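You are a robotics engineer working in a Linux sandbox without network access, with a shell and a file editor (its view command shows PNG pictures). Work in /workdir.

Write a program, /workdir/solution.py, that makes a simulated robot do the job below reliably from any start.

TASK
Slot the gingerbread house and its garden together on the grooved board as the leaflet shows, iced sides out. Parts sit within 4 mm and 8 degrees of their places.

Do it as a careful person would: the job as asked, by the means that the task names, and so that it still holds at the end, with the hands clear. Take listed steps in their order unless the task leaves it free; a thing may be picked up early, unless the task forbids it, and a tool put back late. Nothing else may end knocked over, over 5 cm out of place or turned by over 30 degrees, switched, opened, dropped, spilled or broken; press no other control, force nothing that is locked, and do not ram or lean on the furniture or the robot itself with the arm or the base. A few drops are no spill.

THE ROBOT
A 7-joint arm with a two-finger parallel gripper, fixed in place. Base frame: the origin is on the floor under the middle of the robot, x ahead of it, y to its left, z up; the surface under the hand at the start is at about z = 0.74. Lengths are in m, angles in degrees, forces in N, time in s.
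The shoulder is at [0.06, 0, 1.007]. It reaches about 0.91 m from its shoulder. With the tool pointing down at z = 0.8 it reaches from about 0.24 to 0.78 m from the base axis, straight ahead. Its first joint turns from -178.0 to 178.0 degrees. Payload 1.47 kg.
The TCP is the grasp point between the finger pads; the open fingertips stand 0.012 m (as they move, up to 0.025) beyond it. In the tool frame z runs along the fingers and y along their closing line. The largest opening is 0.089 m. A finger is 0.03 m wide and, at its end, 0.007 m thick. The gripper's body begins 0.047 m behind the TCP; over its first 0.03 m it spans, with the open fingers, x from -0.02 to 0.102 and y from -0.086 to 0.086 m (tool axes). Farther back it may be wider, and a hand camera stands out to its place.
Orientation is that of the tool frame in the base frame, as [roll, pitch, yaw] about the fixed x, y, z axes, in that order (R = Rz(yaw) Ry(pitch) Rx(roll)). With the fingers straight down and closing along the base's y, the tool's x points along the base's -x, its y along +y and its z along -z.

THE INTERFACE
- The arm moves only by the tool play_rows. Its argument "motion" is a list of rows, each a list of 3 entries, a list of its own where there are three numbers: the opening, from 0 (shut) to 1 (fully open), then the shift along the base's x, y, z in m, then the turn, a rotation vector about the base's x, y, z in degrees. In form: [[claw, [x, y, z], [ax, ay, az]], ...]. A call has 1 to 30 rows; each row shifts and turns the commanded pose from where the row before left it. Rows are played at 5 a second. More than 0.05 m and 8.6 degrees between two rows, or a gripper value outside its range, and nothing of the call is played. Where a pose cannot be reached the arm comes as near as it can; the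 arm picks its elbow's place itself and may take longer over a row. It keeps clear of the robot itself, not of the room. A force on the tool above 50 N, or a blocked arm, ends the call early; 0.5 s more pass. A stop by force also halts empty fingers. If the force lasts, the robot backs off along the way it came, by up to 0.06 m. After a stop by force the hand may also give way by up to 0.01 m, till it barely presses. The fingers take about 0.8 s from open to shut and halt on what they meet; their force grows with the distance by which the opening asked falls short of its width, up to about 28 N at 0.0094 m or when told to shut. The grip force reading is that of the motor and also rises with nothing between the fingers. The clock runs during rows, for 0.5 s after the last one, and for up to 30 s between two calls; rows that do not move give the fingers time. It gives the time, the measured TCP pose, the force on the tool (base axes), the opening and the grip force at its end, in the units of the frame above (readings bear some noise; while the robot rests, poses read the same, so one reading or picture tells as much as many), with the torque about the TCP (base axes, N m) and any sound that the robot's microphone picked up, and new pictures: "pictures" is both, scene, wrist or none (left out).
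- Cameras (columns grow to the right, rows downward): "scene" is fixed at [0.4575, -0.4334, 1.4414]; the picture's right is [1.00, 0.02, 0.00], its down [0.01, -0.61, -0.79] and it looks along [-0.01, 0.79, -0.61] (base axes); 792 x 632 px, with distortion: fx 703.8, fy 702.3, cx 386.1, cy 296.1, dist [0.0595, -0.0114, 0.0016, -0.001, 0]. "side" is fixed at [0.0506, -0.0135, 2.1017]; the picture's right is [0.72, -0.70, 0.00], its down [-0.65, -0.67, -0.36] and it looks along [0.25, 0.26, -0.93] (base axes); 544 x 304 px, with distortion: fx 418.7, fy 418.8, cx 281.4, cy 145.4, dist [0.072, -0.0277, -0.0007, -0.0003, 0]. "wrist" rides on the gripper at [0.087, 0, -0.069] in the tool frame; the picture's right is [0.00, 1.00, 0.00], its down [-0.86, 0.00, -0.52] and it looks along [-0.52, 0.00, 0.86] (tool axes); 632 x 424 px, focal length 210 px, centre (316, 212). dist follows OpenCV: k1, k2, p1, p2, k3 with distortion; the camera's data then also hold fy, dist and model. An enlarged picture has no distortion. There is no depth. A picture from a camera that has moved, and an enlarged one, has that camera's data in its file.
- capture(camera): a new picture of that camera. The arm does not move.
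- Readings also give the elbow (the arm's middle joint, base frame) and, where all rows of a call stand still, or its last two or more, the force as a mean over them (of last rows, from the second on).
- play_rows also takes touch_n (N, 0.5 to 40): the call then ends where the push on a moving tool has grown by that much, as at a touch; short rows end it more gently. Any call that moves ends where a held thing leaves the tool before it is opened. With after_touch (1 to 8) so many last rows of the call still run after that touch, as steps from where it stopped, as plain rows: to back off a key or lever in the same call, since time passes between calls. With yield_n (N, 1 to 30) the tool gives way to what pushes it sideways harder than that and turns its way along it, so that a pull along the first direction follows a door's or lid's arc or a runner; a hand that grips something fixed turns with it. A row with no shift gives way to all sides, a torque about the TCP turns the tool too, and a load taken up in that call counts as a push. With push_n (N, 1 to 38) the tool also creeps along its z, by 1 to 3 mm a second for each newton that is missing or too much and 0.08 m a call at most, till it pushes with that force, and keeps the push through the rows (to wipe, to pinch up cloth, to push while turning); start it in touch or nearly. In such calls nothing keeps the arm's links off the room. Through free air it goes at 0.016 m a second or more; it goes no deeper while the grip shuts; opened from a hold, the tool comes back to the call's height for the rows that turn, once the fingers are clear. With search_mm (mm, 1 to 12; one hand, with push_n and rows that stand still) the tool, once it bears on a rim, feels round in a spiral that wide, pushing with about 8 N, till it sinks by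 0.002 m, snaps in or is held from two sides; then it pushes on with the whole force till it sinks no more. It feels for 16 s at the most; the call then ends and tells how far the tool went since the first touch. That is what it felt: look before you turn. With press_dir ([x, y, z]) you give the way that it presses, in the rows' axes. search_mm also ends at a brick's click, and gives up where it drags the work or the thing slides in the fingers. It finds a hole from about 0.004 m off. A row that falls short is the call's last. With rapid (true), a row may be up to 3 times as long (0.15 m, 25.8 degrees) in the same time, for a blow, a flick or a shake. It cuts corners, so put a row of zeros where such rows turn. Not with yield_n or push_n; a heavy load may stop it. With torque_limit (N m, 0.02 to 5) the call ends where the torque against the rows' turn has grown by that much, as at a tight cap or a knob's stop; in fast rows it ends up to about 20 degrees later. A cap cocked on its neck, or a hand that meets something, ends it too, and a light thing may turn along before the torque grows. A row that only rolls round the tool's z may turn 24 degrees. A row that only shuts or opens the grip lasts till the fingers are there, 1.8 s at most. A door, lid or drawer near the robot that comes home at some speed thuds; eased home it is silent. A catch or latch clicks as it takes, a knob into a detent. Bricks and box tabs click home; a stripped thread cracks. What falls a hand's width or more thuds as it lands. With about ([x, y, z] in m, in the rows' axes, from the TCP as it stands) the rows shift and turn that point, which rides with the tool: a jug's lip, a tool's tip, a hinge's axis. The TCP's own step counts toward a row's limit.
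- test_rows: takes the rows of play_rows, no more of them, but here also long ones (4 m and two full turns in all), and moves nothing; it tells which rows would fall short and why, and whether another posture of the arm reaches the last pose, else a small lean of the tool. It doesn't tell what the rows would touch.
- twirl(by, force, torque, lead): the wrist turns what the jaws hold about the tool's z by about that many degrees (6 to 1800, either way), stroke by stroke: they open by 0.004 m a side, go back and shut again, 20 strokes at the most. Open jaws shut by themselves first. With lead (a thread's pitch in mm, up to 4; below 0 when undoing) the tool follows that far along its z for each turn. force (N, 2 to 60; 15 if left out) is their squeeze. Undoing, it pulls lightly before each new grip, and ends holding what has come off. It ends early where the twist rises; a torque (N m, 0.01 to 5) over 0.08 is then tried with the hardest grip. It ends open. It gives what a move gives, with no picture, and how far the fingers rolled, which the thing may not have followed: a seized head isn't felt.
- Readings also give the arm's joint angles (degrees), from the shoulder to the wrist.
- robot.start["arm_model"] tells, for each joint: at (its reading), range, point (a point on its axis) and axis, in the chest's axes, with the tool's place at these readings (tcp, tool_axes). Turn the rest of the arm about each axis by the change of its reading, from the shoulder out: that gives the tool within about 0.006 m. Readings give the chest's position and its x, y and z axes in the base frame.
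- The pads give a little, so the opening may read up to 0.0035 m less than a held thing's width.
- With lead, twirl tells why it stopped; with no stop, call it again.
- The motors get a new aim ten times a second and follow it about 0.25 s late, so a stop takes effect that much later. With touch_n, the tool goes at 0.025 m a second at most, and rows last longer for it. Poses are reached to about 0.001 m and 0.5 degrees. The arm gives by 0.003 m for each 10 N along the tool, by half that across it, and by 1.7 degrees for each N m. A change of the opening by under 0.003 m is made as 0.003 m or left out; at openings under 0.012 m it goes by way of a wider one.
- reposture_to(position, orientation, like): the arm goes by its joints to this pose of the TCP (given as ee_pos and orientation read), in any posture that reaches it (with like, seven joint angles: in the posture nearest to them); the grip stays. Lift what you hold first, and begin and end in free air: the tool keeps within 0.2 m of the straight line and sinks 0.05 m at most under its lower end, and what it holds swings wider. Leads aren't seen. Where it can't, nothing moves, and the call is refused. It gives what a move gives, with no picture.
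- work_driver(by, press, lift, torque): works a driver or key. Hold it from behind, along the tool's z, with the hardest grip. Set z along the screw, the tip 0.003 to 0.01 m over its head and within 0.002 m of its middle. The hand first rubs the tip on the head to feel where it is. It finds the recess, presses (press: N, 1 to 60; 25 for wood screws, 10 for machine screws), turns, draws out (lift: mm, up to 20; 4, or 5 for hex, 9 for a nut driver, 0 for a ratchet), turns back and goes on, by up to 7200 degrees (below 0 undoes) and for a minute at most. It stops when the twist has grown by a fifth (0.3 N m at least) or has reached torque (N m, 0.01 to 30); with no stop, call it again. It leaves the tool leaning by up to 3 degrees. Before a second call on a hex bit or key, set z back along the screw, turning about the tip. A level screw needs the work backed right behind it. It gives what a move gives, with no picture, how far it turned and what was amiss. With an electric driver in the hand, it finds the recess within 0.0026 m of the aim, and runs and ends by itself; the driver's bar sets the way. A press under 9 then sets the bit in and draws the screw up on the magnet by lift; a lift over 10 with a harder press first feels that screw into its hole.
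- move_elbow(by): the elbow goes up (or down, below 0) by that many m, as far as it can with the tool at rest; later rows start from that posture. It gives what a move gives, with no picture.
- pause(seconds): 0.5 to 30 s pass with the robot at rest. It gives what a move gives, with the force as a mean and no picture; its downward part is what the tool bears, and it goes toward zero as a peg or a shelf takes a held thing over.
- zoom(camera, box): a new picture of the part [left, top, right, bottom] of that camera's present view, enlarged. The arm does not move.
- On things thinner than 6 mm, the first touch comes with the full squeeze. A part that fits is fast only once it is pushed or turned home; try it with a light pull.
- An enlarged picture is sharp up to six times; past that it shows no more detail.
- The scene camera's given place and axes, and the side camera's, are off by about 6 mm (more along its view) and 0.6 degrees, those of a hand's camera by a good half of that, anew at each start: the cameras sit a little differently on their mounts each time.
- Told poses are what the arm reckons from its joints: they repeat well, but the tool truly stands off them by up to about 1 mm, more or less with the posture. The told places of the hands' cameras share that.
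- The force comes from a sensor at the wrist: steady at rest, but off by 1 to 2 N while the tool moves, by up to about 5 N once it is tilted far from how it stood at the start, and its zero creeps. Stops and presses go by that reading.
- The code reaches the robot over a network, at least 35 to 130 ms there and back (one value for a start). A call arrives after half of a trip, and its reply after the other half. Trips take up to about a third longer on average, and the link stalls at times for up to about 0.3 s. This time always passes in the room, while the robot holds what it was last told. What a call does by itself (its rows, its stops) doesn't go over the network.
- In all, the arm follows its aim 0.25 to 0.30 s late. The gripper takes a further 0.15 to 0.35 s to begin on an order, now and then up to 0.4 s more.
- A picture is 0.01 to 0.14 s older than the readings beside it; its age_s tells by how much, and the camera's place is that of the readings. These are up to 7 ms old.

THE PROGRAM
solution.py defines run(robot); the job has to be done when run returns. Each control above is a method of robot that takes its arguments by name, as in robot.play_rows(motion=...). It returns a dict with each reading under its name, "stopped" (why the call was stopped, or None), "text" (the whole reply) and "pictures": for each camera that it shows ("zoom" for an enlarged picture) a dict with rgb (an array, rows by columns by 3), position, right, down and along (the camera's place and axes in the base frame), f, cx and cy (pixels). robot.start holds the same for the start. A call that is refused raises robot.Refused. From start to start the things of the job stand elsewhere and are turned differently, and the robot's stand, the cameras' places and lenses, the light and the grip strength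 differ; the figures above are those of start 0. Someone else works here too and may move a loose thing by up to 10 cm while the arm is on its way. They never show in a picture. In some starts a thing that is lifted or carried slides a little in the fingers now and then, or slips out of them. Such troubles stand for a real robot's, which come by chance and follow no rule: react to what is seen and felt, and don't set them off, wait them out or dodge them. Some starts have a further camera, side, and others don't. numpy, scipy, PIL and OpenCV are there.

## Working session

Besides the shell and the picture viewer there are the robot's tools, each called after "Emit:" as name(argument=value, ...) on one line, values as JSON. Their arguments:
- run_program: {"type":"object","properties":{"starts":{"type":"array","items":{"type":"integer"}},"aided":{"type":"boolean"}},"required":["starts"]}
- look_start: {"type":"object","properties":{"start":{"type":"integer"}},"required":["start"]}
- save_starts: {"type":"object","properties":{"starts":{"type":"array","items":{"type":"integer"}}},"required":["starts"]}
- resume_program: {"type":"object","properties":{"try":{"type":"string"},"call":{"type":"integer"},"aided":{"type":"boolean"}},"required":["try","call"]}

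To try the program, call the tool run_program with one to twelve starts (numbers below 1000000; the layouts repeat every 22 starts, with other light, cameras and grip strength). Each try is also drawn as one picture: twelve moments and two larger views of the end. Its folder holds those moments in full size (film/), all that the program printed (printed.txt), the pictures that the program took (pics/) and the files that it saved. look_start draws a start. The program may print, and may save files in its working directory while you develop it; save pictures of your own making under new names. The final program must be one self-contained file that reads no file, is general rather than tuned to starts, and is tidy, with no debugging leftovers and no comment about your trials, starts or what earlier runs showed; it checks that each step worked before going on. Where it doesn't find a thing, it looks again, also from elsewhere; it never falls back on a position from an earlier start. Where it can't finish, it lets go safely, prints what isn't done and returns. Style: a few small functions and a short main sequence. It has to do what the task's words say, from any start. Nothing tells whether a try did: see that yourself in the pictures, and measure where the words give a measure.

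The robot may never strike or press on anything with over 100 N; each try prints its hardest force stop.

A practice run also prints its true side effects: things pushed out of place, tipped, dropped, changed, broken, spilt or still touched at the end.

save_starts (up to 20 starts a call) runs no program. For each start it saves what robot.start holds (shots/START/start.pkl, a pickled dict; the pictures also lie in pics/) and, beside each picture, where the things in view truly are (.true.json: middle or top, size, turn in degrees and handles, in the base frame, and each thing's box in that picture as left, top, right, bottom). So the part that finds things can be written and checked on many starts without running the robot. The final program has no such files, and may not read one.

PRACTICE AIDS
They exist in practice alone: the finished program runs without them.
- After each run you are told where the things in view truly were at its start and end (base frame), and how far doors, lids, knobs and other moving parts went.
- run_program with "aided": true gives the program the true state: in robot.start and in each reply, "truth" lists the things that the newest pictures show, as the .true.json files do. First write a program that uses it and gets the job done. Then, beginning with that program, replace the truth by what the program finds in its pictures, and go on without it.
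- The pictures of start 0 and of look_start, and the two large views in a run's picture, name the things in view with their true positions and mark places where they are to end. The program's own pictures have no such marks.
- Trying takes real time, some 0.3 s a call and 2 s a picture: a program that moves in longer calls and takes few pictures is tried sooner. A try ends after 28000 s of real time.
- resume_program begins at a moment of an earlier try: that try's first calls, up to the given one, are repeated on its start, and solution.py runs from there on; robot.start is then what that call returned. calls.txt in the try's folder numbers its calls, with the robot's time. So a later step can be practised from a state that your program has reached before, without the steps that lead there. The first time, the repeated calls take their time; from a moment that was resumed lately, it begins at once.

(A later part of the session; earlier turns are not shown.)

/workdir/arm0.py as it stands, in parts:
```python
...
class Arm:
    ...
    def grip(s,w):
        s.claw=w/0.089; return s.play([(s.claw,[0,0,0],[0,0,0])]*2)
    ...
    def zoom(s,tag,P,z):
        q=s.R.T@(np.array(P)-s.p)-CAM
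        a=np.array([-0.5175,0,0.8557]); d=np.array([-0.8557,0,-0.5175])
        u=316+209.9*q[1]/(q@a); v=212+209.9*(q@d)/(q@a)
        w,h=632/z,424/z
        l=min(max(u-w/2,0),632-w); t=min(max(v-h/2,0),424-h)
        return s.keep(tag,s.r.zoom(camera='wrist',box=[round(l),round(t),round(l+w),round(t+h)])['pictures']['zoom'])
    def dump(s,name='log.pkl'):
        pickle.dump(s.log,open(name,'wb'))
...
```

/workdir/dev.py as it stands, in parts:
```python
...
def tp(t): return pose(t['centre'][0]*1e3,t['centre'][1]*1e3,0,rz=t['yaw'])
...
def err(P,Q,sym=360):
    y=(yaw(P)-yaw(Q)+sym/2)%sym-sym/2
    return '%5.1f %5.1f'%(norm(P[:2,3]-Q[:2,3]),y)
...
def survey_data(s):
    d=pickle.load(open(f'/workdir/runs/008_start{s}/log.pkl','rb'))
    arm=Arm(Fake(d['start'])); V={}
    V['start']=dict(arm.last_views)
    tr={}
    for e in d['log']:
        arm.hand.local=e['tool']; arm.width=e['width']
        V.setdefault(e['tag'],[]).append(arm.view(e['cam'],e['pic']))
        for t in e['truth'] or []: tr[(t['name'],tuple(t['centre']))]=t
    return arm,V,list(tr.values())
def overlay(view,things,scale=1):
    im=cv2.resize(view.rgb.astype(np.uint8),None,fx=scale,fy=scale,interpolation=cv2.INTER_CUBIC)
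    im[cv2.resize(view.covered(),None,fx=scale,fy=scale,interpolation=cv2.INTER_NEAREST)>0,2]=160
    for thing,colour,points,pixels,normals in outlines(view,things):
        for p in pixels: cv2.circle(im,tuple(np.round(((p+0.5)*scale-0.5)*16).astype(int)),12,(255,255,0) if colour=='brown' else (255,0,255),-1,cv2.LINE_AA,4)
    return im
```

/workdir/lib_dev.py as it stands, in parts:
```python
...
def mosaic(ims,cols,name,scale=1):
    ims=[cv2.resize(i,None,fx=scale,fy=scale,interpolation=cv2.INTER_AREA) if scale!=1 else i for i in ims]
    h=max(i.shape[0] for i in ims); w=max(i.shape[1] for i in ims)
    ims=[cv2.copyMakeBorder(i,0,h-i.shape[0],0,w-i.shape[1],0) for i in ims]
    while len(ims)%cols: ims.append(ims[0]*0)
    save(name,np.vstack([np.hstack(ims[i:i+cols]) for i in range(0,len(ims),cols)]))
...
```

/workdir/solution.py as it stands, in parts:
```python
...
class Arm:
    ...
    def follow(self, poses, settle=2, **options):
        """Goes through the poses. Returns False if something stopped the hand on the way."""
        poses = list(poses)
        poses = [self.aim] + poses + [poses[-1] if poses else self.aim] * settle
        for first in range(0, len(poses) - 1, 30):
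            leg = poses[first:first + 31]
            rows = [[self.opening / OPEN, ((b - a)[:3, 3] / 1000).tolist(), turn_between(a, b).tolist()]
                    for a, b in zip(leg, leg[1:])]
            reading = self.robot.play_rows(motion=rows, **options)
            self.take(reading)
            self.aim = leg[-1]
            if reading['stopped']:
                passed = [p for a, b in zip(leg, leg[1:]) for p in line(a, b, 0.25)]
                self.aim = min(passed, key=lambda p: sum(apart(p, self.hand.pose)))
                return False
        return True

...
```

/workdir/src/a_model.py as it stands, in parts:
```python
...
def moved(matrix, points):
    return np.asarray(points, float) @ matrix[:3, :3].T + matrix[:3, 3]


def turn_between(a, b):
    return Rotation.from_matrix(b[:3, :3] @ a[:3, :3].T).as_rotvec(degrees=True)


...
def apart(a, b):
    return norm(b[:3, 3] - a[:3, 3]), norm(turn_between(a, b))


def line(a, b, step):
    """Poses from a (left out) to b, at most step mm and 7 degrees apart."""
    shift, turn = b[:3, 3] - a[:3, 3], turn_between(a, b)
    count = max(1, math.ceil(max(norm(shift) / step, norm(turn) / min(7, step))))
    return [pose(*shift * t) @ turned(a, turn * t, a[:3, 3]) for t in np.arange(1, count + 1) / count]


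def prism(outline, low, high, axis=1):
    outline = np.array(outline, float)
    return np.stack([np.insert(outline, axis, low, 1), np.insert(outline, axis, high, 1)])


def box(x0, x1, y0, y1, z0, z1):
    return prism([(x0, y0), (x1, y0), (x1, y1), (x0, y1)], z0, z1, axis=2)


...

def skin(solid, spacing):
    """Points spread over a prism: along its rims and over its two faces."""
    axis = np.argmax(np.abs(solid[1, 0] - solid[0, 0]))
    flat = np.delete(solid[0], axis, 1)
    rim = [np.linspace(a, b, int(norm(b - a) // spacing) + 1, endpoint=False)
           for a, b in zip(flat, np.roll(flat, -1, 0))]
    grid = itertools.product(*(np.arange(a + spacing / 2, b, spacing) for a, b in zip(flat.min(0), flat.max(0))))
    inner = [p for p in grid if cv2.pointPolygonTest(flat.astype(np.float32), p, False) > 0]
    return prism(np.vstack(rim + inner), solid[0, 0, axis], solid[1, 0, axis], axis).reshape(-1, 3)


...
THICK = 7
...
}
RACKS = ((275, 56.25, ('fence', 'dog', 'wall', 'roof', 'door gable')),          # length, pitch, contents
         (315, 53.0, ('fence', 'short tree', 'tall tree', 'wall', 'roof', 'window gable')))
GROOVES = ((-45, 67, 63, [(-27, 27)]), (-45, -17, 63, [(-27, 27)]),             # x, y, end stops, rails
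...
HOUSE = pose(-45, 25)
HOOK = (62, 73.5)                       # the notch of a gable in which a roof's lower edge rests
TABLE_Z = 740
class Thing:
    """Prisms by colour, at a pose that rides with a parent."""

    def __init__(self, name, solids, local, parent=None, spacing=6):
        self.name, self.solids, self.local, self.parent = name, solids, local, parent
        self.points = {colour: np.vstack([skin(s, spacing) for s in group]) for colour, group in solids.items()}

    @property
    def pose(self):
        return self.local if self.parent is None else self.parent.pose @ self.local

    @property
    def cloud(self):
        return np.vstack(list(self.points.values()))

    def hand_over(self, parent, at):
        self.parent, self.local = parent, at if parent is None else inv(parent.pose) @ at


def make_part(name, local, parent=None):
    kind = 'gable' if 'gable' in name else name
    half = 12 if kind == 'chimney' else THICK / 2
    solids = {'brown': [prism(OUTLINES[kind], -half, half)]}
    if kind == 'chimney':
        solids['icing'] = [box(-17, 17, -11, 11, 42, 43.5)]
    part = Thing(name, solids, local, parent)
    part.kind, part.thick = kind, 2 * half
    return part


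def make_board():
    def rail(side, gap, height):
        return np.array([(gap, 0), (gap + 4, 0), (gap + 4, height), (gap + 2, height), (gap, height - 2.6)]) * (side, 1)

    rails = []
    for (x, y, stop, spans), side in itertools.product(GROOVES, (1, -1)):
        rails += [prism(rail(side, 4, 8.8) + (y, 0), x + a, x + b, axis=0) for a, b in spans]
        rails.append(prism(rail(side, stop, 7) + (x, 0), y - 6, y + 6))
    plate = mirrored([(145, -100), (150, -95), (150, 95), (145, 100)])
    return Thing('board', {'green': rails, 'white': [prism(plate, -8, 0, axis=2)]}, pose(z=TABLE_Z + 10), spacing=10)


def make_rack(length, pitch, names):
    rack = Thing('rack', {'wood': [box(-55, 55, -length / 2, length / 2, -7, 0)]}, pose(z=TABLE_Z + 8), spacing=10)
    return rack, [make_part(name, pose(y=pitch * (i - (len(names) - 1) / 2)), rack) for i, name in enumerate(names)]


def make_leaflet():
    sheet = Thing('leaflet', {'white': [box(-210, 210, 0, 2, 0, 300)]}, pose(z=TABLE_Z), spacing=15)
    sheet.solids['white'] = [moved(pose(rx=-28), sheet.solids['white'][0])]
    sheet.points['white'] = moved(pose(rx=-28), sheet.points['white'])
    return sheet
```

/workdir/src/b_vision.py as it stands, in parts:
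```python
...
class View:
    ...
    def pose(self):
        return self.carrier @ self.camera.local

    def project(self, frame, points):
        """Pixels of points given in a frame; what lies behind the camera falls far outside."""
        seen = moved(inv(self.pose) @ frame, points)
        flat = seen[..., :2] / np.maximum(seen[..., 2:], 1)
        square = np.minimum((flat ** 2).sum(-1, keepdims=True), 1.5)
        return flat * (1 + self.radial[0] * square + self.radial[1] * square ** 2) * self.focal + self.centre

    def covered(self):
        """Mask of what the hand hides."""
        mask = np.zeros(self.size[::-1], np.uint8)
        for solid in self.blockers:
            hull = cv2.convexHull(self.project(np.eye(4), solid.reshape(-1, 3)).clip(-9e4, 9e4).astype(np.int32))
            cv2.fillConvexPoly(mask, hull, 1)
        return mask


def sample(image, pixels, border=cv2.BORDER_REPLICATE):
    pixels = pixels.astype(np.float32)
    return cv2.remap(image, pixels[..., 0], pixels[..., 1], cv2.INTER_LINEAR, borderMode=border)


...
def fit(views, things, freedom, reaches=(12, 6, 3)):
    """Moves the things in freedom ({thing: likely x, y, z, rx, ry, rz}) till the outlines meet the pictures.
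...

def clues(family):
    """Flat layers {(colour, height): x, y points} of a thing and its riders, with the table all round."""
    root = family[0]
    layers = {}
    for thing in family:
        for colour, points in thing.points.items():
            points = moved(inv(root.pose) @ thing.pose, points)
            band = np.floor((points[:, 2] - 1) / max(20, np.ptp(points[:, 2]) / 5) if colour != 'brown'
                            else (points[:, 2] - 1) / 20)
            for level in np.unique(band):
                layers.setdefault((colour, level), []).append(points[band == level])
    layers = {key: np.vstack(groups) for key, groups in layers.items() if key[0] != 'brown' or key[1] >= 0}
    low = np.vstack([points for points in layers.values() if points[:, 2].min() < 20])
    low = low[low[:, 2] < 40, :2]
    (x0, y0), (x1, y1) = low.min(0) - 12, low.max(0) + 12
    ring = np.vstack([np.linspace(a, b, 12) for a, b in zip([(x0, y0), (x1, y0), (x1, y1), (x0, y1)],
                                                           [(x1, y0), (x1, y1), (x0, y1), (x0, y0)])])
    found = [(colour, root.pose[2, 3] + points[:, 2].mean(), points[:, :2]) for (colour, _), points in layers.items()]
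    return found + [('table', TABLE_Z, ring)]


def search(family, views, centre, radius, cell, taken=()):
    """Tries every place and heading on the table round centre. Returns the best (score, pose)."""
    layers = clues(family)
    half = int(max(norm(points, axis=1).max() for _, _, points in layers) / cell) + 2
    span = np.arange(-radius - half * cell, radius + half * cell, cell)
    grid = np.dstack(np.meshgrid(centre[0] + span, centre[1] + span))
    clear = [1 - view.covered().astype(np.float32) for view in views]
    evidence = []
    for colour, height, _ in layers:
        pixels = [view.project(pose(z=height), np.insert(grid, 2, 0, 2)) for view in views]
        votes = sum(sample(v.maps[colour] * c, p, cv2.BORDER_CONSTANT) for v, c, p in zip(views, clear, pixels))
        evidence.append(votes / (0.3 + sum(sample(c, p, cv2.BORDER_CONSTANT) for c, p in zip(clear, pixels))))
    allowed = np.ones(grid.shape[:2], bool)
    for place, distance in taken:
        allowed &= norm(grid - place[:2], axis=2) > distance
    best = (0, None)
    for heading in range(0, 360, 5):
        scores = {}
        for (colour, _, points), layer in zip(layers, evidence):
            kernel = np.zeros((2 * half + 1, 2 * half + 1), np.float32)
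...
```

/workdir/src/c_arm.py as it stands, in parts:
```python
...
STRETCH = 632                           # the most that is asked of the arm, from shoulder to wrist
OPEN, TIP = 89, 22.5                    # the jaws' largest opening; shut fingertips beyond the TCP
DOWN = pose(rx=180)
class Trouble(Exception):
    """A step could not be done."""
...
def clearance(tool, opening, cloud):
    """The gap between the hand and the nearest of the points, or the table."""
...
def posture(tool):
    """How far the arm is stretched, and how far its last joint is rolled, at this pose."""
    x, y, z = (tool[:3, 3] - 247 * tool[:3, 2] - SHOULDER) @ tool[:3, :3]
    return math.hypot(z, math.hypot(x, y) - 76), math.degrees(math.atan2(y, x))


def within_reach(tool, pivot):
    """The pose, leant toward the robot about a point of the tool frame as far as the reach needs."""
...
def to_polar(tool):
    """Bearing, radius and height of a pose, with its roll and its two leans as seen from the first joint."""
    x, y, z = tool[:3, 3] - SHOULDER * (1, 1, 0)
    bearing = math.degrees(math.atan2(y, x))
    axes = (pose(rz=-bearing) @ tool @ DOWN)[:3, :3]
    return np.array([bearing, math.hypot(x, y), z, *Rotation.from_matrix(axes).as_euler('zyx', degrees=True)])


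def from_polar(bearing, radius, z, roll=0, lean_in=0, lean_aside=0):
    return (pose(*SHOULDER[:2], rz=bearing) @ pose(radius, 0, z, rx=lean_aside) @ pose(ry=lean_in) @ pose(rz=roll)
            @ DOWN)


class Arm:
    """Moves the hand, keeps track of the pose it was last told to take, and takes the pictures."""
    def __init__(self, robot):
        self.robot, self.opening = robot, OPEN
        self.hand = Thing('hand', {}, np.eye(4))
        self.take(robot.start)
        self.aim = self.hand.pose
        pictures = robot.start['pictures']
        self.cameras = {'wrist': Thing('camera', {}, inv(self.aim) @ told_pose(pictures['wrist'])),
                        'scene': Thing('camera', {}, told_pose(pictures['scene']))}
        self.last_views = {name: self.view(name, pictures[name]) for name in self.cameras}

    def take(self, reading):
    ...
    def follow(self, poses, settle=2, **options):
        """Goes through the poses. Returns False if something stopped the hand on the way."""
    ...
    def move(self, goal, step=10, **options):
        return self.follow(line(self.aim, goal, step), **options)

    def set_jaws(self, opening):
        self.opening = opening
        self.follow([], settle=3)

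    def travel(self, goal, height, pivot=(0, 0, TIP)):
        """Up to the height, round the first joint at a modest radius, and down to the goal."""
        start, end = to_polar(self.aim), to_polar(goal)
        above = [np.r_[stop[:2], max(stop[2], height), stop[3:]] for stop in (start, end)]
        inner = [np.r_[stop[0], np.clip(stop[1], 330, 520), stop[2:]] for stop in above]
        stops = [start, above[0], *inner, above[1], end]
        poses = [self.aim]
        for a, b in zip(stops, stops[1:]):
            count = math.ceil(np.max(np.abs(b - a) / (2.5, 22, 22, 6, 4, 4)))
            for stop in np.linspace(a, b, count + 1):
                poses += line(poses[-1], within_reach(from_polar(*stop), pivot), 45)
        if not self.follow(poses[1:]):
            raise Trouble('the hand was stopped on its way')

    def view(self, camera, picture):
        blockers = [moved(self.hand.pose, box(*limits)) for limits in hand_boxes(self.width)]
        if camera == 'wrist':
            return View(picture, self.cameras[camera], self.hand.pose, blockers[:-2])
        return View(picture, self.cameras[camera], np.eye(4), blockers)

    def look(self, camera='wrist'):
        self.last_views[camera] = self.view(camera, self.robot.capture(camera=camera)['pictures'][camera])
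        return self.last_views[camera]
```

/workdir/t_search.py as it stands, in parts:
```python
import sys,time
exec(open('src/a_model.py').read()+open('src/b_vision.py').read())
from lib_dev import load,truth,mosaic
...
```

```bash
cd /workdir && python - <<'EOF'
s=open('src/b_vision.py').read()
old=s[s.index('    def covered(self):'):s.index('def sample(')]
new='''    def covered(self, things=()):
        """Mask of what the hand and these things hide."""
        mask = np.zeros(self.size[::-1], np.uint8)
        solids = [moved(thing.pose, solid) for thing in things for group in thing.solids.values() for solid in group]
        for solid in self.blockers + solids:
            pixels = self.project(np.eye(4), solid.reshape(-1, 3)).clip(-9e4, 9e4)
            cv2.fillConvexPoly(mask, cv2.convexHull(pixels.astype(np.int32)), 1)
        return mask


'''
s=s.replace(old,new)
old=s[s.index('def clues('):]
new='''def clues(family):
    """Flat layers (colour, height, points) of a thing and its riders, and of the bare table round it."""
    root = family[0]
    layers = {}
    for thing in family:
        for colour, points in thing.points.items():
            points = moved(inv(root.pose) @ thing.pose, points)
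            points = points[(points[:, 2] < 140) & ((points[:, 2] > 0) | (colour != 'brown'))]
            band = np.ceil(points[:, 2] / 20)
            for level in np.unique(band):
                layers.setdefault((colour, level), []).append(points[band == level])
    found = [(colour, root.pose[2, 3] + np.vstack(group)[:, 2].mean(), np.vstack(group)[:, :2])
             for (colour, _), group in layers.items()]
    ring = np.vstack([np.linspace(a, b, 15) for a, b in zip(root.surround, root.surround[1:])])
    return found + [('table', TABLE_Z, ring)]


def search(family, views, centre, radius, cell, known):
    """Tries every place and heading on the table round centre, passing over what is known. Gives the best pose."""
    layers = clues(family)
    half = int(max(norm(points, axis=1).max() for _, _, points in layers) / cell) + 2
    span = np.arange(-radius - half * cell, radius + half * cell, cell)
    grid = np.dstack(np.meshgrid(centre[0] + span, centre[1] + span))
    clear = [1 - view.covered(known).astype(np.float32) for view in views]
    evidence = []
    for colour, height, _ in layers:
        pixels = [view.project(pose(z=height), np.insert(grid, 2, 0, 2)) for view in views]
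        votes = sum(sample(v.maps[colour] * c, p, cv2.BORDER_CONSTANT) for v, c, p in zip(views, clear, pixels))
        evidence.append(votes / (0.3 + sum(sample(c, p, cv2.BORDER_CONSTANT) for c, p in zip(clear, pixels))))
    best = (0, family[0].pose)
    for heading in range(0, 360, 5):
        scores = {}
        for (colour, _, points), layer in zip(layers, evidence):
            kernel = np.zeros((2 * half + 1, 2 * half + 1), np.float32)
            cells = np.round(points @ pose(rz=heading)[:2, :2].T / cell).astype(int) + half
            np.add.at(kernel, tuple(cells.T[::-1]), 1 / len(points))
            scores.setdefault(colour, []).append(cv2.filter2D(layer, -1, kernel, borderType=cv2.BORDER_CONSTANT))
        total = np.prod([np.mean(group, 0) for group in scores.values()], 0).clip(0) ** (1 / len(scores))
        total *= norm(grid - centre[:2], axis=2) < radius
        at = np.unravel_index(total.argmax(), total.shape)
        if total[at] > best[0]:
            best = (total[at], pose(*grid[at], family[0].pose[2, 3], rz=heading))
    return best


'''
s=s.replace(old,new)
open('src/b_vision.py','w').write(s)
s=open('src/a_model.py').read()
s=s.replace('''    """Prisms by colour, at a pose that rides with a parent."""

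    def __init__(self, name, solids, local, parent=None, spacing=6):
        self.name, self.solids, self.local, self.parent = name, solids, local, parent
''','''    """Prisms by colour, at a pose that rides with a parent; surround is a line on the bare table round it."""

    def __init__(self, name, solids, local, parent=None, surround=(), spacing=6):
        self.name, self.solids, self.local, self.parent, self.surround = name, solids, local, parent, surround
''')
s=s.replace('''def skin(solid''','''def oblong(x, y):
    return [(-x, y), (-x, -y), (x, -y), (x, y), (-x, y)]


def skin(solid''')
s=s.replace("part = Thing(name, solids, local, parent)","part = Thing(name, solids, local, parent, oblong(30, 24))")
s=s.replace("""    return Thing('board', {'green': rails, 'white': [prism(plate, -8, 0, axis=2)]}, pose(z=TABLE_Z + 10), spacing=10)""",
"""    solids = {'green': rails, 'white': [prism(plate, -8, 0, axis=2)]}
    return Thing('board', solids, pose(z=TABLE_Z + 10), surround=oblong(162, 112), spacing=10)""")
s=s.replace("""    rack = Thing('rack', {'wood': [box(-55, 55, -length / 2, length / 2, -7, 0)]}, pose(z=TABLE_Z + 8), spacing=10)
""","""    solids = {'wood': [box(-55, 55, -length / 2, length / 2, -7, 0)]}
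    rack = Thing('rack', solids, pose(z=TABLE_Z + 8), surround=oblong(80, length / 2 + 12), spacing=10)
""")
old=s[s.index('def make_leaflet'):]
s=s.replace(old,'''def make_leaflet():
    sheet = prism([(0, 0), (2, 0), (143, 265), (141, 265)], -210, 210, axis=0)
    surround = [(-230, 30), (-230, -15), (0, -15), (230, -15), (230, 30)]
    return Thing('leaflet', {'white': [sheet]}, pose(z=TABLE_Z), surround=surround, spacing=15)


''')
open('src/a_model.py','w').write(s)
EOF
cat > t_survey.py <<'EOF'
from dev import *
FLAT=(8,8,0,0,0,4)
for s in map(int,sys.argv[1:]):
    arm,V,tr=survey_data(s); t0=time.time()
    views=V['survey']+V['scene']; W=V['survey']
    g=lambda n:[tp(t) for t in tr if n in t['name']]
    out='%d '%s
    b=make_board(); sc,b.local=search([b],W,(450,100),700,8,[]); fit(W,[b],{b:FLAT})
    cam=arm.cameras['wrist']; l0=cam.local
    m=fit(W+V['cal'],[b],{b:(8,8,.7,.2,.2,4),cam:(4,4,4,.5,.5,.5)},(12,6,3,3)); out+='board %.2f %.2f %s'%(sc,m[b],err(b.pose,g('board')[0]))
    d=inv(l0)@cam.local; out+=' z%.1f cam %s %s'%(b.pose[2,3],np.round(d[:3,3],1),np.round(turn_between(np.eye(4),d),1))
    c0=b.pose[:3,3]; things=[b]
    for spec,nm in zip(RACKS[::-1],('window','door')):
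        r,parts=make_rack(*spec); sc,r.local=search([r]+parts,W,c0,560,8,things); things+=[r]+parts
        m=fit(W,things,{r:FLAT})
        out+=' | rack %.2f %.2f %s'%(sc,np.mean(list(m.values())),err(parts[-1].pose,g(nm)[0]))
    l=make_leaflet(); sc,l.local=search([l],W,c0,400,10,things); things+=[l]
    m=fit(W,things,{l:(20,20,0,0,0,10)},(20,10,5))
    out+=' | leaf %.2f %.2f %s'%(sc,m[l],err(l.pose@pose(y=96.5),g('leaflet')[0]))
    c=make_part('chimney',pose(z=740)); sc,c.local=search([c],W,c0,620,5,things); things+=[c]
    m=fit(W,things,{c:(8,8,0,0,0,30)},(6,4,3))
    sc2,_=search([make_part('chimney',pose(z=740))],W,c0,620,5,things)
    out+=' | chim %.2f (%.2f) %.2f %s'%(sc,sc2,m[c],err(c.pose,g('chimney')[0],180))
    print(out,'%.1fs'%(time.time()-t0),flush=True)
    mosaic([overlay(v,things) for v in W+V['cal'][:3]],3,'m1')
EOF
python t_survey.py 0 1 2 3 4 5 > /tmp/a.txt & python t_survey.py 6 7 8 9 10 > /tmp/b.txt; wait; cat /tmp/a.txt /tmp/b.txt
```

```text
0 board 0.39 0.19  62.2  -0.2 z749.4 cam [-0.6 -0.3 -5.3] [-0.1 -0.   0.1] | rack 0.59 0.89   0.2  -0.4 | rack 0.57 0.86   0.3  -0.4 | leaf 0.75 0.83   3.3  -0.0 | chim 0.51 (0.40) 1.00   0.6  -0.3 6.9s
1 board 0.48 0.91   0.3  -0.3 z749.9 cam [1.7 0.7 3.5] [-0.1 -0.2  0.3] | rack 0.57 0.89   0.1   0.1 | rack 0.56 0.92   0.7  -0.5 | leaf 0.76 0.89   3.6   0.3 | chim 0.49 (0.32) 1.00   0.4   0.2 6.8s
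2 board 0.47 0.92   1.5  -0.3 z749.5 cam [-4.2 -0.8 -2.4] [ 0.   0.1 -0.2] | rack 0.60 0.90   1.0  -0.2 | rack 0.55 0.92   1.2  -0.7 | leaf 0.75 0.83   3.6  -0.1 | chim 0.51 (0.36) 1.00   0.6  -0.2 6.7s
3 board 0.33 0.33  41.5  -0.2 z749.8 cam [ 3.5  0.5 -0.7] [ 0.3 -0.3  0.1] | rack 0.55 0.94   1.3  -0.1 | rack 0.55 0.76   0.8  -0.2 | leaf 0.74 0.78   2.3   0.1 | chim 0.54 (0.38) 0.98   0.7   0.4 6.6s
4 board 0.39 0.89   0.5  -0.0 z749.6 cam [ 0.3 -0.5  5.5] [ 0.2  0.6 -0.3] | rack 0.57 0.90   0.8   0.5 | rack 0.55 0.90   0.7   0.2 | leaf 0.76 0.92   2.3   0.3 | chim 0.59 (0.34) 1.00   0.2   0.0 6.6s
5 board 0.37 0.86   0.9   0.0 z750.0 cam [-1.3  3.8 -5.1] [0.4 0.5 0. ] | rack 0.57 0.91   0.6   0.1 | rack 0.51 0.76   0.2   0.3 | leaf 0.75 0.89   3.2  -0.4 | chim 0.48 (0.37) 1.00   1.3   1.9 6.1s
6 board 0.37 0.82   0.6   0.1 z750.2 cam [-3.   0.7  9.3] [ 0.1 -0.3  0.4] | rack 0.54 0.86   0.9   0.4 | rack 0.61 0.88   0.8  -0.6 | leaf 0.74 0.87   2.7   0.0 | chim 0.53 (0.39) 1.00   0.4   0.7 6.7s
7 board 0.35 0.90   0.4   0.3 z750.0 cam [-3.4  1.7  5. ] [ 0.1 -0.5  0. ] | rack 0.55 0.91   1.0  -0.1 | rack 0.58 0.88   0.6   0.3 | leaf 0.76 0.80   2.3   0.3 | chim 0.55 (0.40) 0.98   1.0   0.5 7.0s
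8 board 0.30 0.81   0.9   0.1 z750.1 cam [ 1.4 -1.5  1.8] [ 0.5  0.2 -0.1] | rack 0.60 0.90   0.9   0.7 | rack 0.40 0.62   1.6  -0.6 | leaf 0.76 0.81   1.7  -0.0 | chim 0.46 (0.38) 1.00   1.3  -0.5 6.8s
9 board 0.34 0.24  49.4   0.2 z749.4 cam [-2.6  3.1 -4.3] [-0. -0. -0.] | rack 0.59 0.92   1.2  -0.4 | rack 0.42 0.65   0.5  -0.0 | leaf 0.77 0.89   2.8  -0.4 | chim 0.40 (0.33) 0.93   0.3  -0.3 6.3s
10 board 0.40 0.87   1.3  -0.1 z751.0 cam [ 0.4 -1.6  3. ] [-0.   0.   0.2] | rack 0.60 0.87   1.9   0.3 | rack 0.59 0.84   0.7  -0.7 | leaf 0.75 0.70   3.7  -0.5 | chim 0.59 (0.37) 0.96   1.6   1.5 6.5s
```

```bash
cd /workdir && python - <<'EOF'
s=open('src/b_vision.py').read()
s=s.replace("""        total = np.prod([np.mean(group, 0) for group in scores.values()], 0).clip(0) ** (1 / len(scores))
""","""        total = np.prod([np.mean(group, 0) + 0.3 * (colour == 'green') for colour, group in scores.items()], 0)
""")
s=s.replace("    return best\n","    return best[1]\n")
open('src/b_vision.py','w').write(s)
s=open('src/c_arm.py').read()
old=s[s.index('    def look(self'):]
s=s.replace(old,'''    def look(self, camera='wrist'):
        return self.view(camera, self.robot.capture(camera=camera)['pictures'][camera])

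    def look_closely(self, camera, point, span):
        """An enlarged picture that shows span mm round the point, as far as the camera's view goes."""
        whole = self.view(camera, self.robot.start['pictures'][camera])
        middle = whole.project(np.eye(4), point)
        size = whole.size * np.clip(span * whole.focal[1] / norm(point - whole.pose[:3, 3]) / whole.size[1], 1 / 6, 0.9)
        corner = np.clip(middle - size / 2, 0, whole.size - size)
        limits = [int(value) for value in (*corner, *(corner + size))]
        return self.view(camera, self.robot.zoom(camera=camera, box=limits)['pictures']['zoom'])


''')
s=s.replace("""        self.last_views = {name: self.view(name, pictures[name]) for name in self.cameras}
""","")
s=s.replace('''    def travel(self, goal''','''    def glide(self, goal, pivot=(0, 0, TIP), step=10, **options):
        """A straight move, leaning where the reach needs it."""
        poses = [self.aim]
        for stop in line(self.aim, goal, step):
            poses += line(poses[-1], within_reach(stop, pivot), 45)
        return self.follow(poses[1:], **options)

    def travel(self, goal''')
open('src/c_arm.py','w').write(s)
EOF
cat > src/d_table.py <<'EOF'
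# ---------------------------------------------------------------- what stands where

FLAT = (8, 8, 0, 0, 0, 4)               # likely errors (x, y, z, rx, ry, rz) of a thing that stands on the table
FIXED = (0, 0, 0, 0, 0, 0)


class Table:
    """The things found so far."""

    def __init__(self, arm):
        self.arm, self.things = arm, []
        self.board = make_board()

    def family(self, root):
        return [root] + [thing for thing in self.things if thing.parent is root]

    def others(self, *left_out):
        return [thing for thing in self.things if thing not in left_out]

    def cloud(self, near, *left_out):
        points = np.vstack([moved(thing.pose, thing.cloud) for thing in self.others(*left_out)])
        return points[norm(points[:, :2] - near[:2, 3], axis=1) < 330]

    def top(self, *left_out):
        return max(moved(thing.pose, thing.cloud)[:, 2].max()
                   for thing in self.others(*left_out) if thing.name != 'leaflet')

    def overview(self, bearing, spread):
        """Pictures of the table from high up, to both sides of the bearing."""
        side = 1 if to_polar(self.arm.aim)[0] > bearing else -1
        views = []
        for offset in (side * spread, 0, -side * spread):
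            self.arm.travel(from_polar(bearing + offset, 450, 1050, lean_in=-40), 1050)
            views.append(self.arm.look())
        return views

    def recognise(self, root, views, centre, radius):
        """Searches the pictures for a thing and fits it. Tells whether its outline is truly there."""
        family, before = self.family(root), root.local
        passed_over = [thing for thing in self.others(*family) if thing.parent is not self.arm.hand]
        small = root.name == 'chimney'
        for _ in range(3):
            root.local = search(family, views, centre, radius, min(5 if small else 8, radius / 25), passed_over)
            met = fit(views, self.things, {root: (8, 8, 0, 0, 0, 20 if small else 6)}, (8, 5, 3) if small else (14, 7, 3))
            if np.median(list(met.values())) > 0.5:
                return True
            passed_over += [Thing('decoy', thing.solids, thing.pose) for thing in family if small]
            if not small:
                break
        root.local = before
        return False

    def find(self, family, views, centre, radius):
        """Adds a thing, looking again from other places until it is found."""
        self.things += family
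        for spread in (15, 45, 60, None):
            if self.recognise(family[0], views, centre, radius):
                return
            if spread:
                views = self.overview(to_polar(pose(*centre))[0], spread)
        raise Trouble(f'the {family[0].name} was not found')

    def survey(self):
        """Finds everything, and measures on the board how the cameras truly sit."""
        arm, board = self.arm, self.board
        first = [arm.view(camera, arm.robot.start['pictures'][camera]) for camera in arm.cameras]
        self.things = [board]
        board.local = search([board], first, (450, 0), 750, 8, [])
        bearing, radius = to_polar(board.pose)[:2]
        views = self.overview(bearing, 30)
        scene = arm.look('scene')
        self.things = []
        self.find([board], views, board.pose[:3, 3], 300)
        bearing, radius = to_polar(board.pose)[:2]
        near = []
        for roll in (-120, -40, 40, 120):
            arm.travel(from_polar(bearing, radius - 30, 930, roll), 930)
            near.append(arm.look())
        fit(views + near, [board], {board: (8, 8, 0.7, 0.2, 0.2, 4), arm.cameras['wrist']: (4, 4, 5, 0.5, 0.5, 0.5)},
            (12, 6, 3, 3))
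        centre = board.pose[:3, 3]
        for rack in RACKS:
            self.find(make_rack(*rack), views, centre, 560)
        self.find([make_leaflet()], views, centre, 400)
        self.find([make_part('chimney', pose(z=TABLE_Z))], views, centre, 650)
        roots = {thing: FIXED for thing in self.things if thing.parent is None}
        fit([scene], self.things, {arm.cameras['scene']: (6, 6, 10, 0.6, 0.6, 0.6), **roots}, (16, 8, 3, 3))


EOF
python - <<'EOF'
s=open('/workdir/src/a_model.py').read()
s=s.replace("""RACKS = ((275, 56.25, ('fence', 'dog', 'wall', 'roof', 'door gable')),          # length, pitch, contents
         (315, 53.0, ('fence', 'short tree', 'tall tree', 'wall', 'roof', 'window gable')))""",
"""RACKS = ((315, 53.0, ('fence', 'short tree', 'tall tree', 'wall', 'roof', 'window gable')),    # length, pitch, contents
         (275, 56.25, ('fence', 'dog', 'wall', 'roof', 'door gable')))""")
s=s.replace("    return rack, [make_part(name, pose(y=pitch * (i - (len(names) - 1) / 2)), rack) for i, name in enumerate(names)]",
"    return [rack] + [make_part(name, pose(y=pitch * (i - (len(names) - 1) / 2)), rack) for i, name in enumerate(names)]")
open('/workdir/src/a_model.py','w').write(s)
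EOF
cat > src/e_job.py <<'EOF'
# ---------------------------------------------------------------- taking and placing

STAND = 14                              # a roof's lean when it is stood in the hooks


def roof_pose(side, lean):
    """A roof in the board's frame with its foot in the hooks of one side, leaning inward."""
    up_slope = THICK * math.sin(math.radians(45 - lean)) / math.sqrt(2)
    corner = pose(0, up_slope - HOOK[0], HOOK[1] + up_slope)
    return HOUSE @ pose(rz=90 * side) @ corner @ pose(rx=-lean) @ pose(y=-THICK / 2)


STEPS = (('window gable', HOUSE @ pose(y=42, rz=180), 9),             # part, its place, how deep it goes in
         ('door gable', HOUSE @ pose(y=-42), 9),
         ('wall', HOUSE @ pose(x=-42, rz=-90), 100),
         ('wall', HOUSE @ pose(x=42, rz=90), 100),
         ('roof', roof_pose(-1, 45), 10),
         ('roof', roof_pose(1, 45), 10),
         ('chimney', HOUSE @ pose(y=25, z=131.4), 10),
         ('short tree', pose(98, 45), 9),
         ('tall tree', pose(98, 45, rz=90), 67),
         ('fence', pose(-105, -80), 9),
         ('fence', pose(15, -80), 9),
         ('dog', pose(100, -50), 9))


def raised(matrix, height):
    return pose(z=height) @ matrix


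def grasps(part):
    """Yields (cost, tool pose in the part's frame, width) for ways to pinch the part from above."""
    dense = skin(part.solids['brown'][0], 2)
    for heading, tilt in itertools.product(range(0, 360, 90 if part.kind == 'chimney' else 180), range(-50, 51, 10)):
        axes = pose(rz=heading) @ pose(ry=tilt) @ DOWN
        points = moved(inv(axes), dense if heading % 180 == 0 else moved(pose(rz=90), dense * (2 / 3, 1.5, 1)))
        x, z = points[points[:, 1] > 0][:, ::2].T
        for shift, overlap in itertools.product(range(-120, 121, 5), (19, 23, 27)):
            under = np.abs(x - shift) < 16
            if not under.any():
                continue
            tip = z[under].min() + overlap
            held = under & (z < tip)
            grasp = axes @ pose(shift, 0, tip - TIP)
            if held.sum() > 80 and moved(grasp, [(-16, 0, TIP), (16, 0, TIP)])[:, 2].min() > 17:
                lever = moved(axes, (x[held].mean(), 0, z[held].mean())) - dense.mean(0)
                cost = (tilt / 20) ** 2 + (norm(lever[:2]) / 15) ** 2 + (200 / held.sum()) ** 2
                yield cost + ((x[held].mean() - shift) / 4) ** 2, grasp, np.ptp(points[:, 1])


def awkwardness(tool):
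    stretch, roll = posture(tool)
    if not 170 < stretch < STRETCH or abs(roll) > 160:
        return math.inf
    return (max(0, stretch - 600) / 20) ** 2 + (max(0, abs(roll) - 130) / 15) ** 2


def plan(table, part, places):
    """Chooses the grip: gives the tool pose at the part, the part's pose in the tool, the opening and the place."""
    options = []
    leans = (0, 8) if part.parent is not None and part.parent.name == 'rack' else (0,)
    for (cost, grasp, width), lean, place in itertools.product(grasps(part), leans, places):
        start = part.pose @ pose(z=6.5, rx=lean) @ pose(z=-6.5 + lean / 16) @ grasp
        end = table.board.pose @ place @ grasp
        cost += lean / 2 + awkwardness(raised(start, 12)) + awkwardness(raised(end, 12))
        opening = width + 20 + 2 * grasp[2, 3] * math.sin(math.radians(lean))
        options.append((cost, start, end, inv(grasp), width, opening, place))
    here, there = table.cloud(part.pose), table.cloud(table.board.pose @ places[0], part)
    best = (math.inf,)
    for cost, start, end, held, width, opening, place in sorted(options, key=lambda option: option[0]):
        if cost >= best[0]:
            break
        for tool, jaws, cloud in ((end, width + 12, there), (start, opening, here), (raised(end, 35), width + 12, there)):
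            gap = clearance(tool, jaws, cloud)
            cost += math.inf if gap < 3 else max(0, 10 - gap) ** 2 / 8
            if cost >= best[0]:
                break
        else:
            best = (cost, start, held, opening, place)
    if len(best) == 1:
        raise Trouble(f'there is no way to take the {part.name} and bring it to its place')
    return best[1:]


def root_of(thing):
    return thing if thing.parent is None else thing.parent


def track(table, thing, views, freedom=()):
    """Fits a thing, or what it stands in, to close pictures, and searches for it if it has been moved."""
    root = root_of(thing)
    before = {member: member.local for member in (root, *freedom)}
    met = fit(views, table.things, {root: (3, 3, 0, 0, 0, 2), **dict(freedom)})
    if met[thing] > 0.55:
        return met
    for member, local in before.items():
        member.local = local
    if not table.recognise(root, views[:1], root.pose[:3, 3], 130):
        family = table.family(root)
        table.things = table.others(*family)
        table.find(family, table.overview(to_polar(root.pose)[0], 20), root.pose[:3, 3], 200)
    return None


def take(table, part, places):
    """Grips the part and lifts it clear. Gives the place that suits the grip."""
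    arm = table.arm
    for _ in range(5):
        start, held, arm.opening, place = plan(table, part, places)
        seen_at = part.pose
        arm.travel(raised(start, 55), table.top() + 55)
        freedom = {part: (2, 0.7, 0, 2, 0, 0.5)} if part.parent else {}
        if not track(table, part, [arm.look()], freedom) or max(apart(seen_at, part.pose)) > 6:
            continue
        start = part.pose @ inv(seen_at) @ start
        if arm.glide(start, step=5, touch_n=4):
            width = np.ptp(moved(held, part.cloud)[:, 1])
            arm.set_jaws(0)
            if width - 4 < arm.width < width + 2:
                slack = inv(arm.hand.pose) @ start @ held
                part.parent, part.local = arm.hand, pose(*(slack - held)[:3, 3] * (1, 0, 1)) @ held
                arm.move(pose(*part.pose[:3, 2] * 14) @ start, step=4)
                return place
            arm.set_jaws(width + 20)
        arm.glide(raised(start, 55))
    raise Trouble(f'the {part.name} could not be gripped')


def carry(table, part, place, depth):
    """Brings the held part over its place and measures both there."""
    arm, board = table.arm, table.board
    for _ in range(4):
        above = raised(board.pose @ place @ inv(part.local), depth + 20)
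        seen_at = board.pose
        arm.travel(above, table.top(part) + 25 + above[2, 3] - (above @ part.local)[2, 3], part.local[:3, 3])
        if arm.width < THICK - 4:
            raise Trouble(f'the {part.name} slipped out of the fingers')
        views = [arm.look(), arm.look_closely('scene', moved(part.pose, (0, 0, 20)), 220)]
        if track(table, board, views[:1]) and max(apart(seen_at, board.pose)) < 6:
            return
    raise Trouble('the board could not be measured')


def seat(arm, part, home, depth):
    """Lowers the part by touch until it is home, trying again a little aside where it catches."""
    goal = home @ inv(part.local)
    arm.glide(raised(goal, depth + 4), part.local[:3, 3], step=4)
    aside = np.zeros(3)
    tries = [(0, 1.2), (0, -1.2), (1.5, 0), (-1.5, 0), (0, 2.4), (0, -2.4), (3, 0), (-3, 0)]
    for _ in range(10):
        free = arm.force
        arm.glide(pose(*aside) @ raised(goal, -2.5), part.local[:3, 3], step=1.5, touch_n=4, settle=0)
        short = arm.hand.pose[2, 3] - goal[2, 3]
        if short < 1.5:
            return
        push = (arm.force - free) * (1, 1, 0)
        arm.move(raised(arm.aim, 3), step=2)
        before = aside
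        aside = aside + 0.8 * push / norm(push) if norm(push) > 1 else home[:3, :2] @ tries.pop(0)
        arm.move(pose(*aside - before) @ arm.aim)
    raise Trouble(f'the {part.name} does not go in')


def lay_roof(arm, roof, home):
    """Lets a roof that stands in the hooks lean on the inner finger, and draws that finger to the ridge."""
    arm.set_jaws(22)
    tips = moved(arm.aim, [(x, y, TIP) for x in (-16, 16) for y in (-11, 11)])
    tips = moved(inv(home @ pose(y=THICK / 2, rx=45)), tips)
    inner = tips[tips[:, 1] > tips[:, 1].mean()]
    tip = inner[inner[:, 2].argmin()]
    arm.move(pose(*(home @ pose(rx=45))[:3, 1:3] @ (np.array([55, 62]) - tip[1:])) @ arm.aim, step=3)


def build(table, name, place, depth):
    arm, board = table.arm, table.board
    part = min((thing for thing in table.things if thing.name == name and thing.parent is not board),
               key=lambda thing: to_polar(thing.pose)[1])
    places = [place, place @ pose(rz=180)] if name == 'chimney' else [place]
    if name == 'roof':
        places = [roof_pose(np.sign(place[0, 3] - HOUSE[0, 3]), STAND)]
    chosen = take(table, part, places)
    carry(table, part, chosen, depth)
    seat(arm, part, board.pose @ chosen, depth)
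    if name == 'roof':
        lay_roof(arm, part, board.pose @ place)
    else:
        place = chosen
        arm.set_jaws(arm.width + 14)
    part.parent, part.local = board, place
    arm.glide(raised(arm.aim, 55), step=5)
    views = [arm.look(), arm.look_closely('scene', moved(part.pose, (0, 0, 40)), 220)]


def run(robot):
    table = Table(Arm(robot))
    try:
        table.arm.opening = 30
        table.survey()
        for step in STEPS:
            build(table, *step)
    except Trouble as trouble:
        print('Not done:', trouble)
EOF
cat > t_plan.py <<'EOF'
from dev import *
def true_table(s):
    arm,V,tr=survey_data(s)
    t=Table(arm); g=lambda n:[tp(x) for x in tr if n in x['name']]
    t.board.local=pose(z=750)@g('board')[0]; t.things=[t.board]
    for spec in RACKS:
        f=make_rack(*spec); f[0].local=pose(z=748)@g(spec[2][-1])[0]@inv(f[-1].local); t.things+=f
    l=make_leaflet(); l.local=pose(z=740)@g('leaflet')[0]@pose(y=-96.5); t.things.append(l)
    t.things.append(make_part('chimney',pose(z=740)@g('chimney')[0]))
    return t
if __name__=='__main__':
  for s in map(int,sys.argv[1:]):
    t=true_table(s); out='%2d '%s; t0=time.time()
    for name,place,depth in STEPS:
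        part=min((x for x in t.things if x.name==name and x.parent is not t.board),key=lambda x:to_polar(x.pose)[1])
        places=[place,place@pose(rz=180)] if name=='chimney' else [place]
        if name=='roof': places=[roof_pose(np.sign(place[0,3]-HOUSE[0,3]),STAND)]
        try:
            start,held,opening,pl=plan(t,part,places)
            G=inv(held); end=t.board.pose@pl@G
            out+='%s a%d x%d%s c%d|'%(name[:2],round(math.degrees(math.asin(-(G[0,2]+G[1,2])))),G[0,3],' L' if opening>28 and name!='chimney' else '',clearance(end,19 if name!='chimney' else 36,t.cloud(end,part)))
        except Trouble as e: out+='%s FAIL|'%name[:2]
        part.parent,part.local=t.board,place
    print(out,'%.1f'%(time.time()-t0))
EOF
python - <<'EOF'
s=open('/workdir/dev.py').read()
s=s.replace("    V['start']=dict(arm.last_views)\n","    V['start']=[arm.view(c,d['start']['pictures'][c]) for c in arm.cameras]\n")
open('/workdir/dev.py','w').write(s)
EOF
python t_plan.py 0 1 2 3 4 5 > /tmp/a.txt & python t_plan.py 6 7 8 9 10 > /tmp/b.txt; wait; cat /tmp/a.txt /tmp/b.txt; python -c "
from dev import *
for lean in (45,14):
  P=inv(HOUSE)@roof_pose(1,lean); print(np.round(moved(P,[(0,3.5,0),(0,-3.5,0),(0,3.5,85),(0,-3.5,85)]),1))"
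```

```text
 0 wi a-30 x-8 c90|do a20 x4 c38|wa a0 x0 c8|wa a0 x0 c8|ro a0 x0 c29|ro a-10 x-4 c25|ch a0 x0 c17|sh a10 x10 c29|ta a-10 x-1 c8|fe a-20 x-16 c8|fe a20 x16 c8|do a10 x-12 c11| 3.2
 1 wi a-40 x-6 L c90|do a20 x13 c38|wa a0 x0 c8|wa a0 x0 c8|ro a0 x0 c29|ro a-10 x0 L c25|ch a0 x0 c17|sh a-10 x-10 c29|ta a-10 x-1 c8|fe a-20 x-16 c8|fe a20 x16 c8|do a0 x-5 c12| 3.4
 2 wi a-20 x-4 c94|do a0 x0 c38|wa a0 x0 c8|wa a0 x0 c8|ro a0 x0 c29|ro a0 x0 c25|ch a0 x0 c17|sh a-10 x-10 c29|ta a-10 x-1 c8|fe a-20 x-16 c8|fe a20 x16 c8|do a0 x-5 c12| 3.2
 3 wi a0 x0 c100|do a0 x0 c38|wa a0 x0 c8|wa a0 x0 c8|ro a0 x0 c29|ro a0 x0 c25|ch a0 x0 c17|sh a-10 x-10 c29|ta a10 x1 c8|fe a-20 x-16 c8|fe a20 x16 c8|do a0 x-5 c12| 3.2
 4 wi a-10 x-2 L c92|do a0 x0 L c38|wa a0 x0 c8|wa a0 x0 c8|ro a0 x0 c29|ro a-10 x0 c25|ch a30 x0 c18|sh a-10 x-10 c29|ta a-20 x-7 c6|fe a-20 x-16 c8|fe a10 x17 c4|do a-10 x-2 c15| 3.2
 5 wi a-40 x-6 L c86|do a0 x0 c38|wa a0 x0 c8|wa a-10 x6 c7|ro a0 x0 c29|ro a-10 x-4 L c25|ch a-10 x0 c17|sh a-10 x-10 c29|ta a-10 x-1 c8|fe a-20 x-16 c8|fe a20 x16 c8|do a0 x-5 c12| 3.4
 6 wi a-20 x-8 c92|do a0 x0 c38|wa a0 x0 c8|wa a0 x0 c8|ro a0 x0 c29|ro a0 x0 c25|ch a10 x2 c14|sh a-10 x-10 c29|ta a10 x1 c8|fe a-20 x-16 c8|fe a20 x16 c8|do a0 x-5 c12| 3.4
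 7 wi a-20 x-8 c92|do a30 x8 c38|wa a0 x0 c8|wa a0 x0 c8|ro a0 x0 c29|ro a0 x0 c25|ch a10 x0 c16|sh a-10 x-10 c29|ta a-10 x-1 c8|fe a-20 x-16 c8|fe a20 x16 c8|do a0 x-5 c12| 3.3
 8 wi a-20 x-4 c94|do a0 x0 c38|wa a0 x0 c8|wa a0 x0 c8|ro a0 x0 c29|ro a-10 x-4 c25|ch a0 x0 c17|sh a-10 x-10 c29|ta a-10 x-1 c8|fe a-20 x-16 c8|fe a10 x17 c4|do a0 x-5 c12| 3.3
 9 wi a-10 x-2 c97|do a0 x0 c38|wa a0 x0 c8|wa a0 x0 c8|ro a0 x0 c29|ro a0 x0 c25|ch a0 x0 c17|sh a10 x1 c29|ta a10 x1 c8|fe a-20 x-16 c8|fe a20 x16 c8|do a10 x-12 c11| 3.2
10 wi a-10 x-7 c96|do a0 x0 c38|wa a0 x0 c8|wa a0 x0 c8|ro a0 x0 c29|ro a0 x0 c25|ch a-10 x0 c17|sh a-10 x-10 c29|ta a-10 x-1 c8|fe a-20 x-16 c8|fe a20 x16 c8|do a0 x-5 c12| 3.2
[[ 62.   -0.   73.5]
 [ 66.9  -0.   78.4]
 [  1.9  -0.  133.6]
 [  6.8  -0.  138.6]]
[[ 59.5  -0.   76. ]
 [ 66.2  -0.   77.7]
 [ 38.9  -0.  158.5]
 [ 45.7  -0.  160.2]]
```

```bash
cd /workdir && ls runs/008_start0/pics | head -8; tail -5 runs/008_start0/calls.txt; df -h . | tail -1; du -sh runs
cat > hook.py <<'EOF'


# ==== dev hook
import pickle as _pickle
_LOG=open('dev.log','w'); _LOOKS=[]; _T={}; _CALLS=[]
def say(*a):
    print(*a,file=_LOG,flush=True)
def _r(v,n=1): return '['+' '.join('%.*f'%(n,x) for x in np.ravel(v))+']'
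def _six(P): return _r(np.r_[P[:3,3],turn_between(np.eye(4),P)])
class _Proxy:
    def __init__(s,r): s.r=r; s.start=r.start; s.Refused=r.Refused; s.n=0; s.truth=r.start.get('truth') or []
    def __getattr__(s,name):
        f=getattr(s.r,name)
        def g(**k):
            rep=f(**k); s.n+=1; s.last=rep
            _CALLS.append((s.n,name,k,{a:b for a,b in rep.items() if a not in('pictures','truth')}))
            if rep.get('truth') and rep.get('pictures'): s.truth=rep['truth']
            if name=='play_rows':
                t=rep['text']
                odd=[l for l in t.splitlines() if any(w in l for w in ('sound','short','left','heard'))]
                if odd or (rep['stopped'] and 'touch' not in str(rep['stopped'])): say('   !',s.n,rep['stopped'],odd)
            for cam,p in (rep.get('pictures') or {}).items():
                t=_T.get('table')
                if t:
                    al=t.things+[t.arm.hand]
                    _LOOKS.append(dict(n=s.n,cam=k.get('camera'),key=cam,meta={a:b for a,b in p.items() if a!='rgb'},hand=t.arm.hand.pose,width=t.arm.width,stage=_T.get('stage'),part=t.things.index(_T['part']) if _T.get('part') in t.things else None,
                        cams={a:b.local for a,b in t.arm.cameras.items()},things=[(x.name,al.index(x.parent) if x.parent in al else None,x.local) for x in t.things],truth=rep.get('truth')))
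            return rep
        return g
def _mid(part):
    c=np.vstack([s.reshape(-1,3) for g in part.solids.values() for s in g]); return (c.min(0)+c.max(0))/2
def _true(part,P=None):
    P=part.pose if P is None else P
    m=moved(P,_mid(part)); c=[t for t in _T['robot'].truth if t['name'].endswith(part.name)]
    if not c: return 'no truth'
    t=min(c,key=lambda t:norm(np.array(t['centre'])*1e3-m))
    y=math.degrees(math.atan2(P[1,0],P[0,0]))
    return 'true-est %s yaw %.0f tilt %s'%(_r(P[:3,:3].T@(np.array(t['centre'])*1e3-m)),(t['yaw']-y+180)%360-180,t['tilt'])
def _wrap(name,before=None,after=None,owner=None):
    f=getattr(owner,name) if owner else globals()[name]
    def g(*a,**k):
        if before: before(*a,**k)
        r=f(*a,**k)
        if after: after(r,*a,**k)
        return r
    setattr(owner,name,g) if owner else globals().__setitem__(name,g)
def _stage(n):
    def b(*a,**k): _T['stage']=n
    return b
exec(open('/workdir/hook_more.py').read()) if False else None
EOF
cat > hook_more.py <<'EOF'
def _survey_b(t): _T['table']=t
def _survey_a(r,t): say('survey n=%d board'%_T['robot'].n,_six(t.board.pose),'cam',_six(inv(_T['cam0'])@t.arm.cameras['wrist'].local) if 'cam0' in _T else '')
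_wrap('survey',lambda t:(_survey_b(t),_T.__setitem__('cam0',t.arm.cameras['wrist'].local)),_survey_a,Table)
_wrap('recognise',None,lambda r,t,root,*a: say('  recognise',root.name,r,_r(root.pose[:3,3])) if not r or _T.get('stage') else None,Table)
def _take_b(t,part,*a): _T['stage']='take'; _T['part']=part; say('== %s n=%d'%(part.name,_T['robot'].n))
_wrap('take',_take_b,lambda r,t,part,*a: say('  held',_six(inv(part.local)@DOWN),'w %.1f'%t.arm.width,'aim err',_six(inv(t.arm.aim)@t.arm.hand.pose)))
def _track_a(r,t,thing,*a,**k): say('  track',thing.name,r and '%.2f'%r[thing],_true(thing) if thing.name!='board' else _true(_T['part']))
_wrap('track',None,_track_a)
_wrap('carry',_stage('carry'))
def _seat_b(arm,part,home,*a): _T['stage']='seat'; _T['home']=home
_wrap('seat',_seat_b,lambda *a:_T.__setitem__('stage','placed'))
def _glide_a(r,arm,*a,**k):
    if k.get('touch_n') and (_T['stage']=='seat' or not r):
        H=_T.get('home',_T['part'].pose)
        say('  touch' if not r else '  no touch','n=%d'%_T['robot'].n,_six(inv(H)@_T['part'].pose),'F',_r(H[:3,:3].T@arm.force))
_wrap('glide',None,_glide_a,Arm)
_wrap('build',None,lambda r,t,*a: say('  placed',_true(_T['part'])))
_run=run
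def run(robot):
    _T['robot']=p=_Proxy(robot)
    try: _run(p)
    finally:
        _pickle.dump(dict(looks=_LOOKS,calls=_CALLS,start={k:v for k,v in robot.start.items() if k!='pictures'}),open('looks.pkl','wb'))
EOF
sed -i '$d' hook.py
echo 'cat src/*.py hook.py hook_more.py > solution.py' > mk.sh; sh mk.sh; python -c "import solution"; rm -f dev.log
```

```text
000_scene.json
000_scene.png
000_side.json
000_side.png
000_wrist.json
000_wrist.png
004_wrist.json
004_wrist.png
13 32.3 s capture
14 35.7 s play_rows
15 35.8 s capture
16 39.1 s play_rows
17 39.2 s capture
/dev/vda        252G  1.8G   80G   3% /
305M	runs
```

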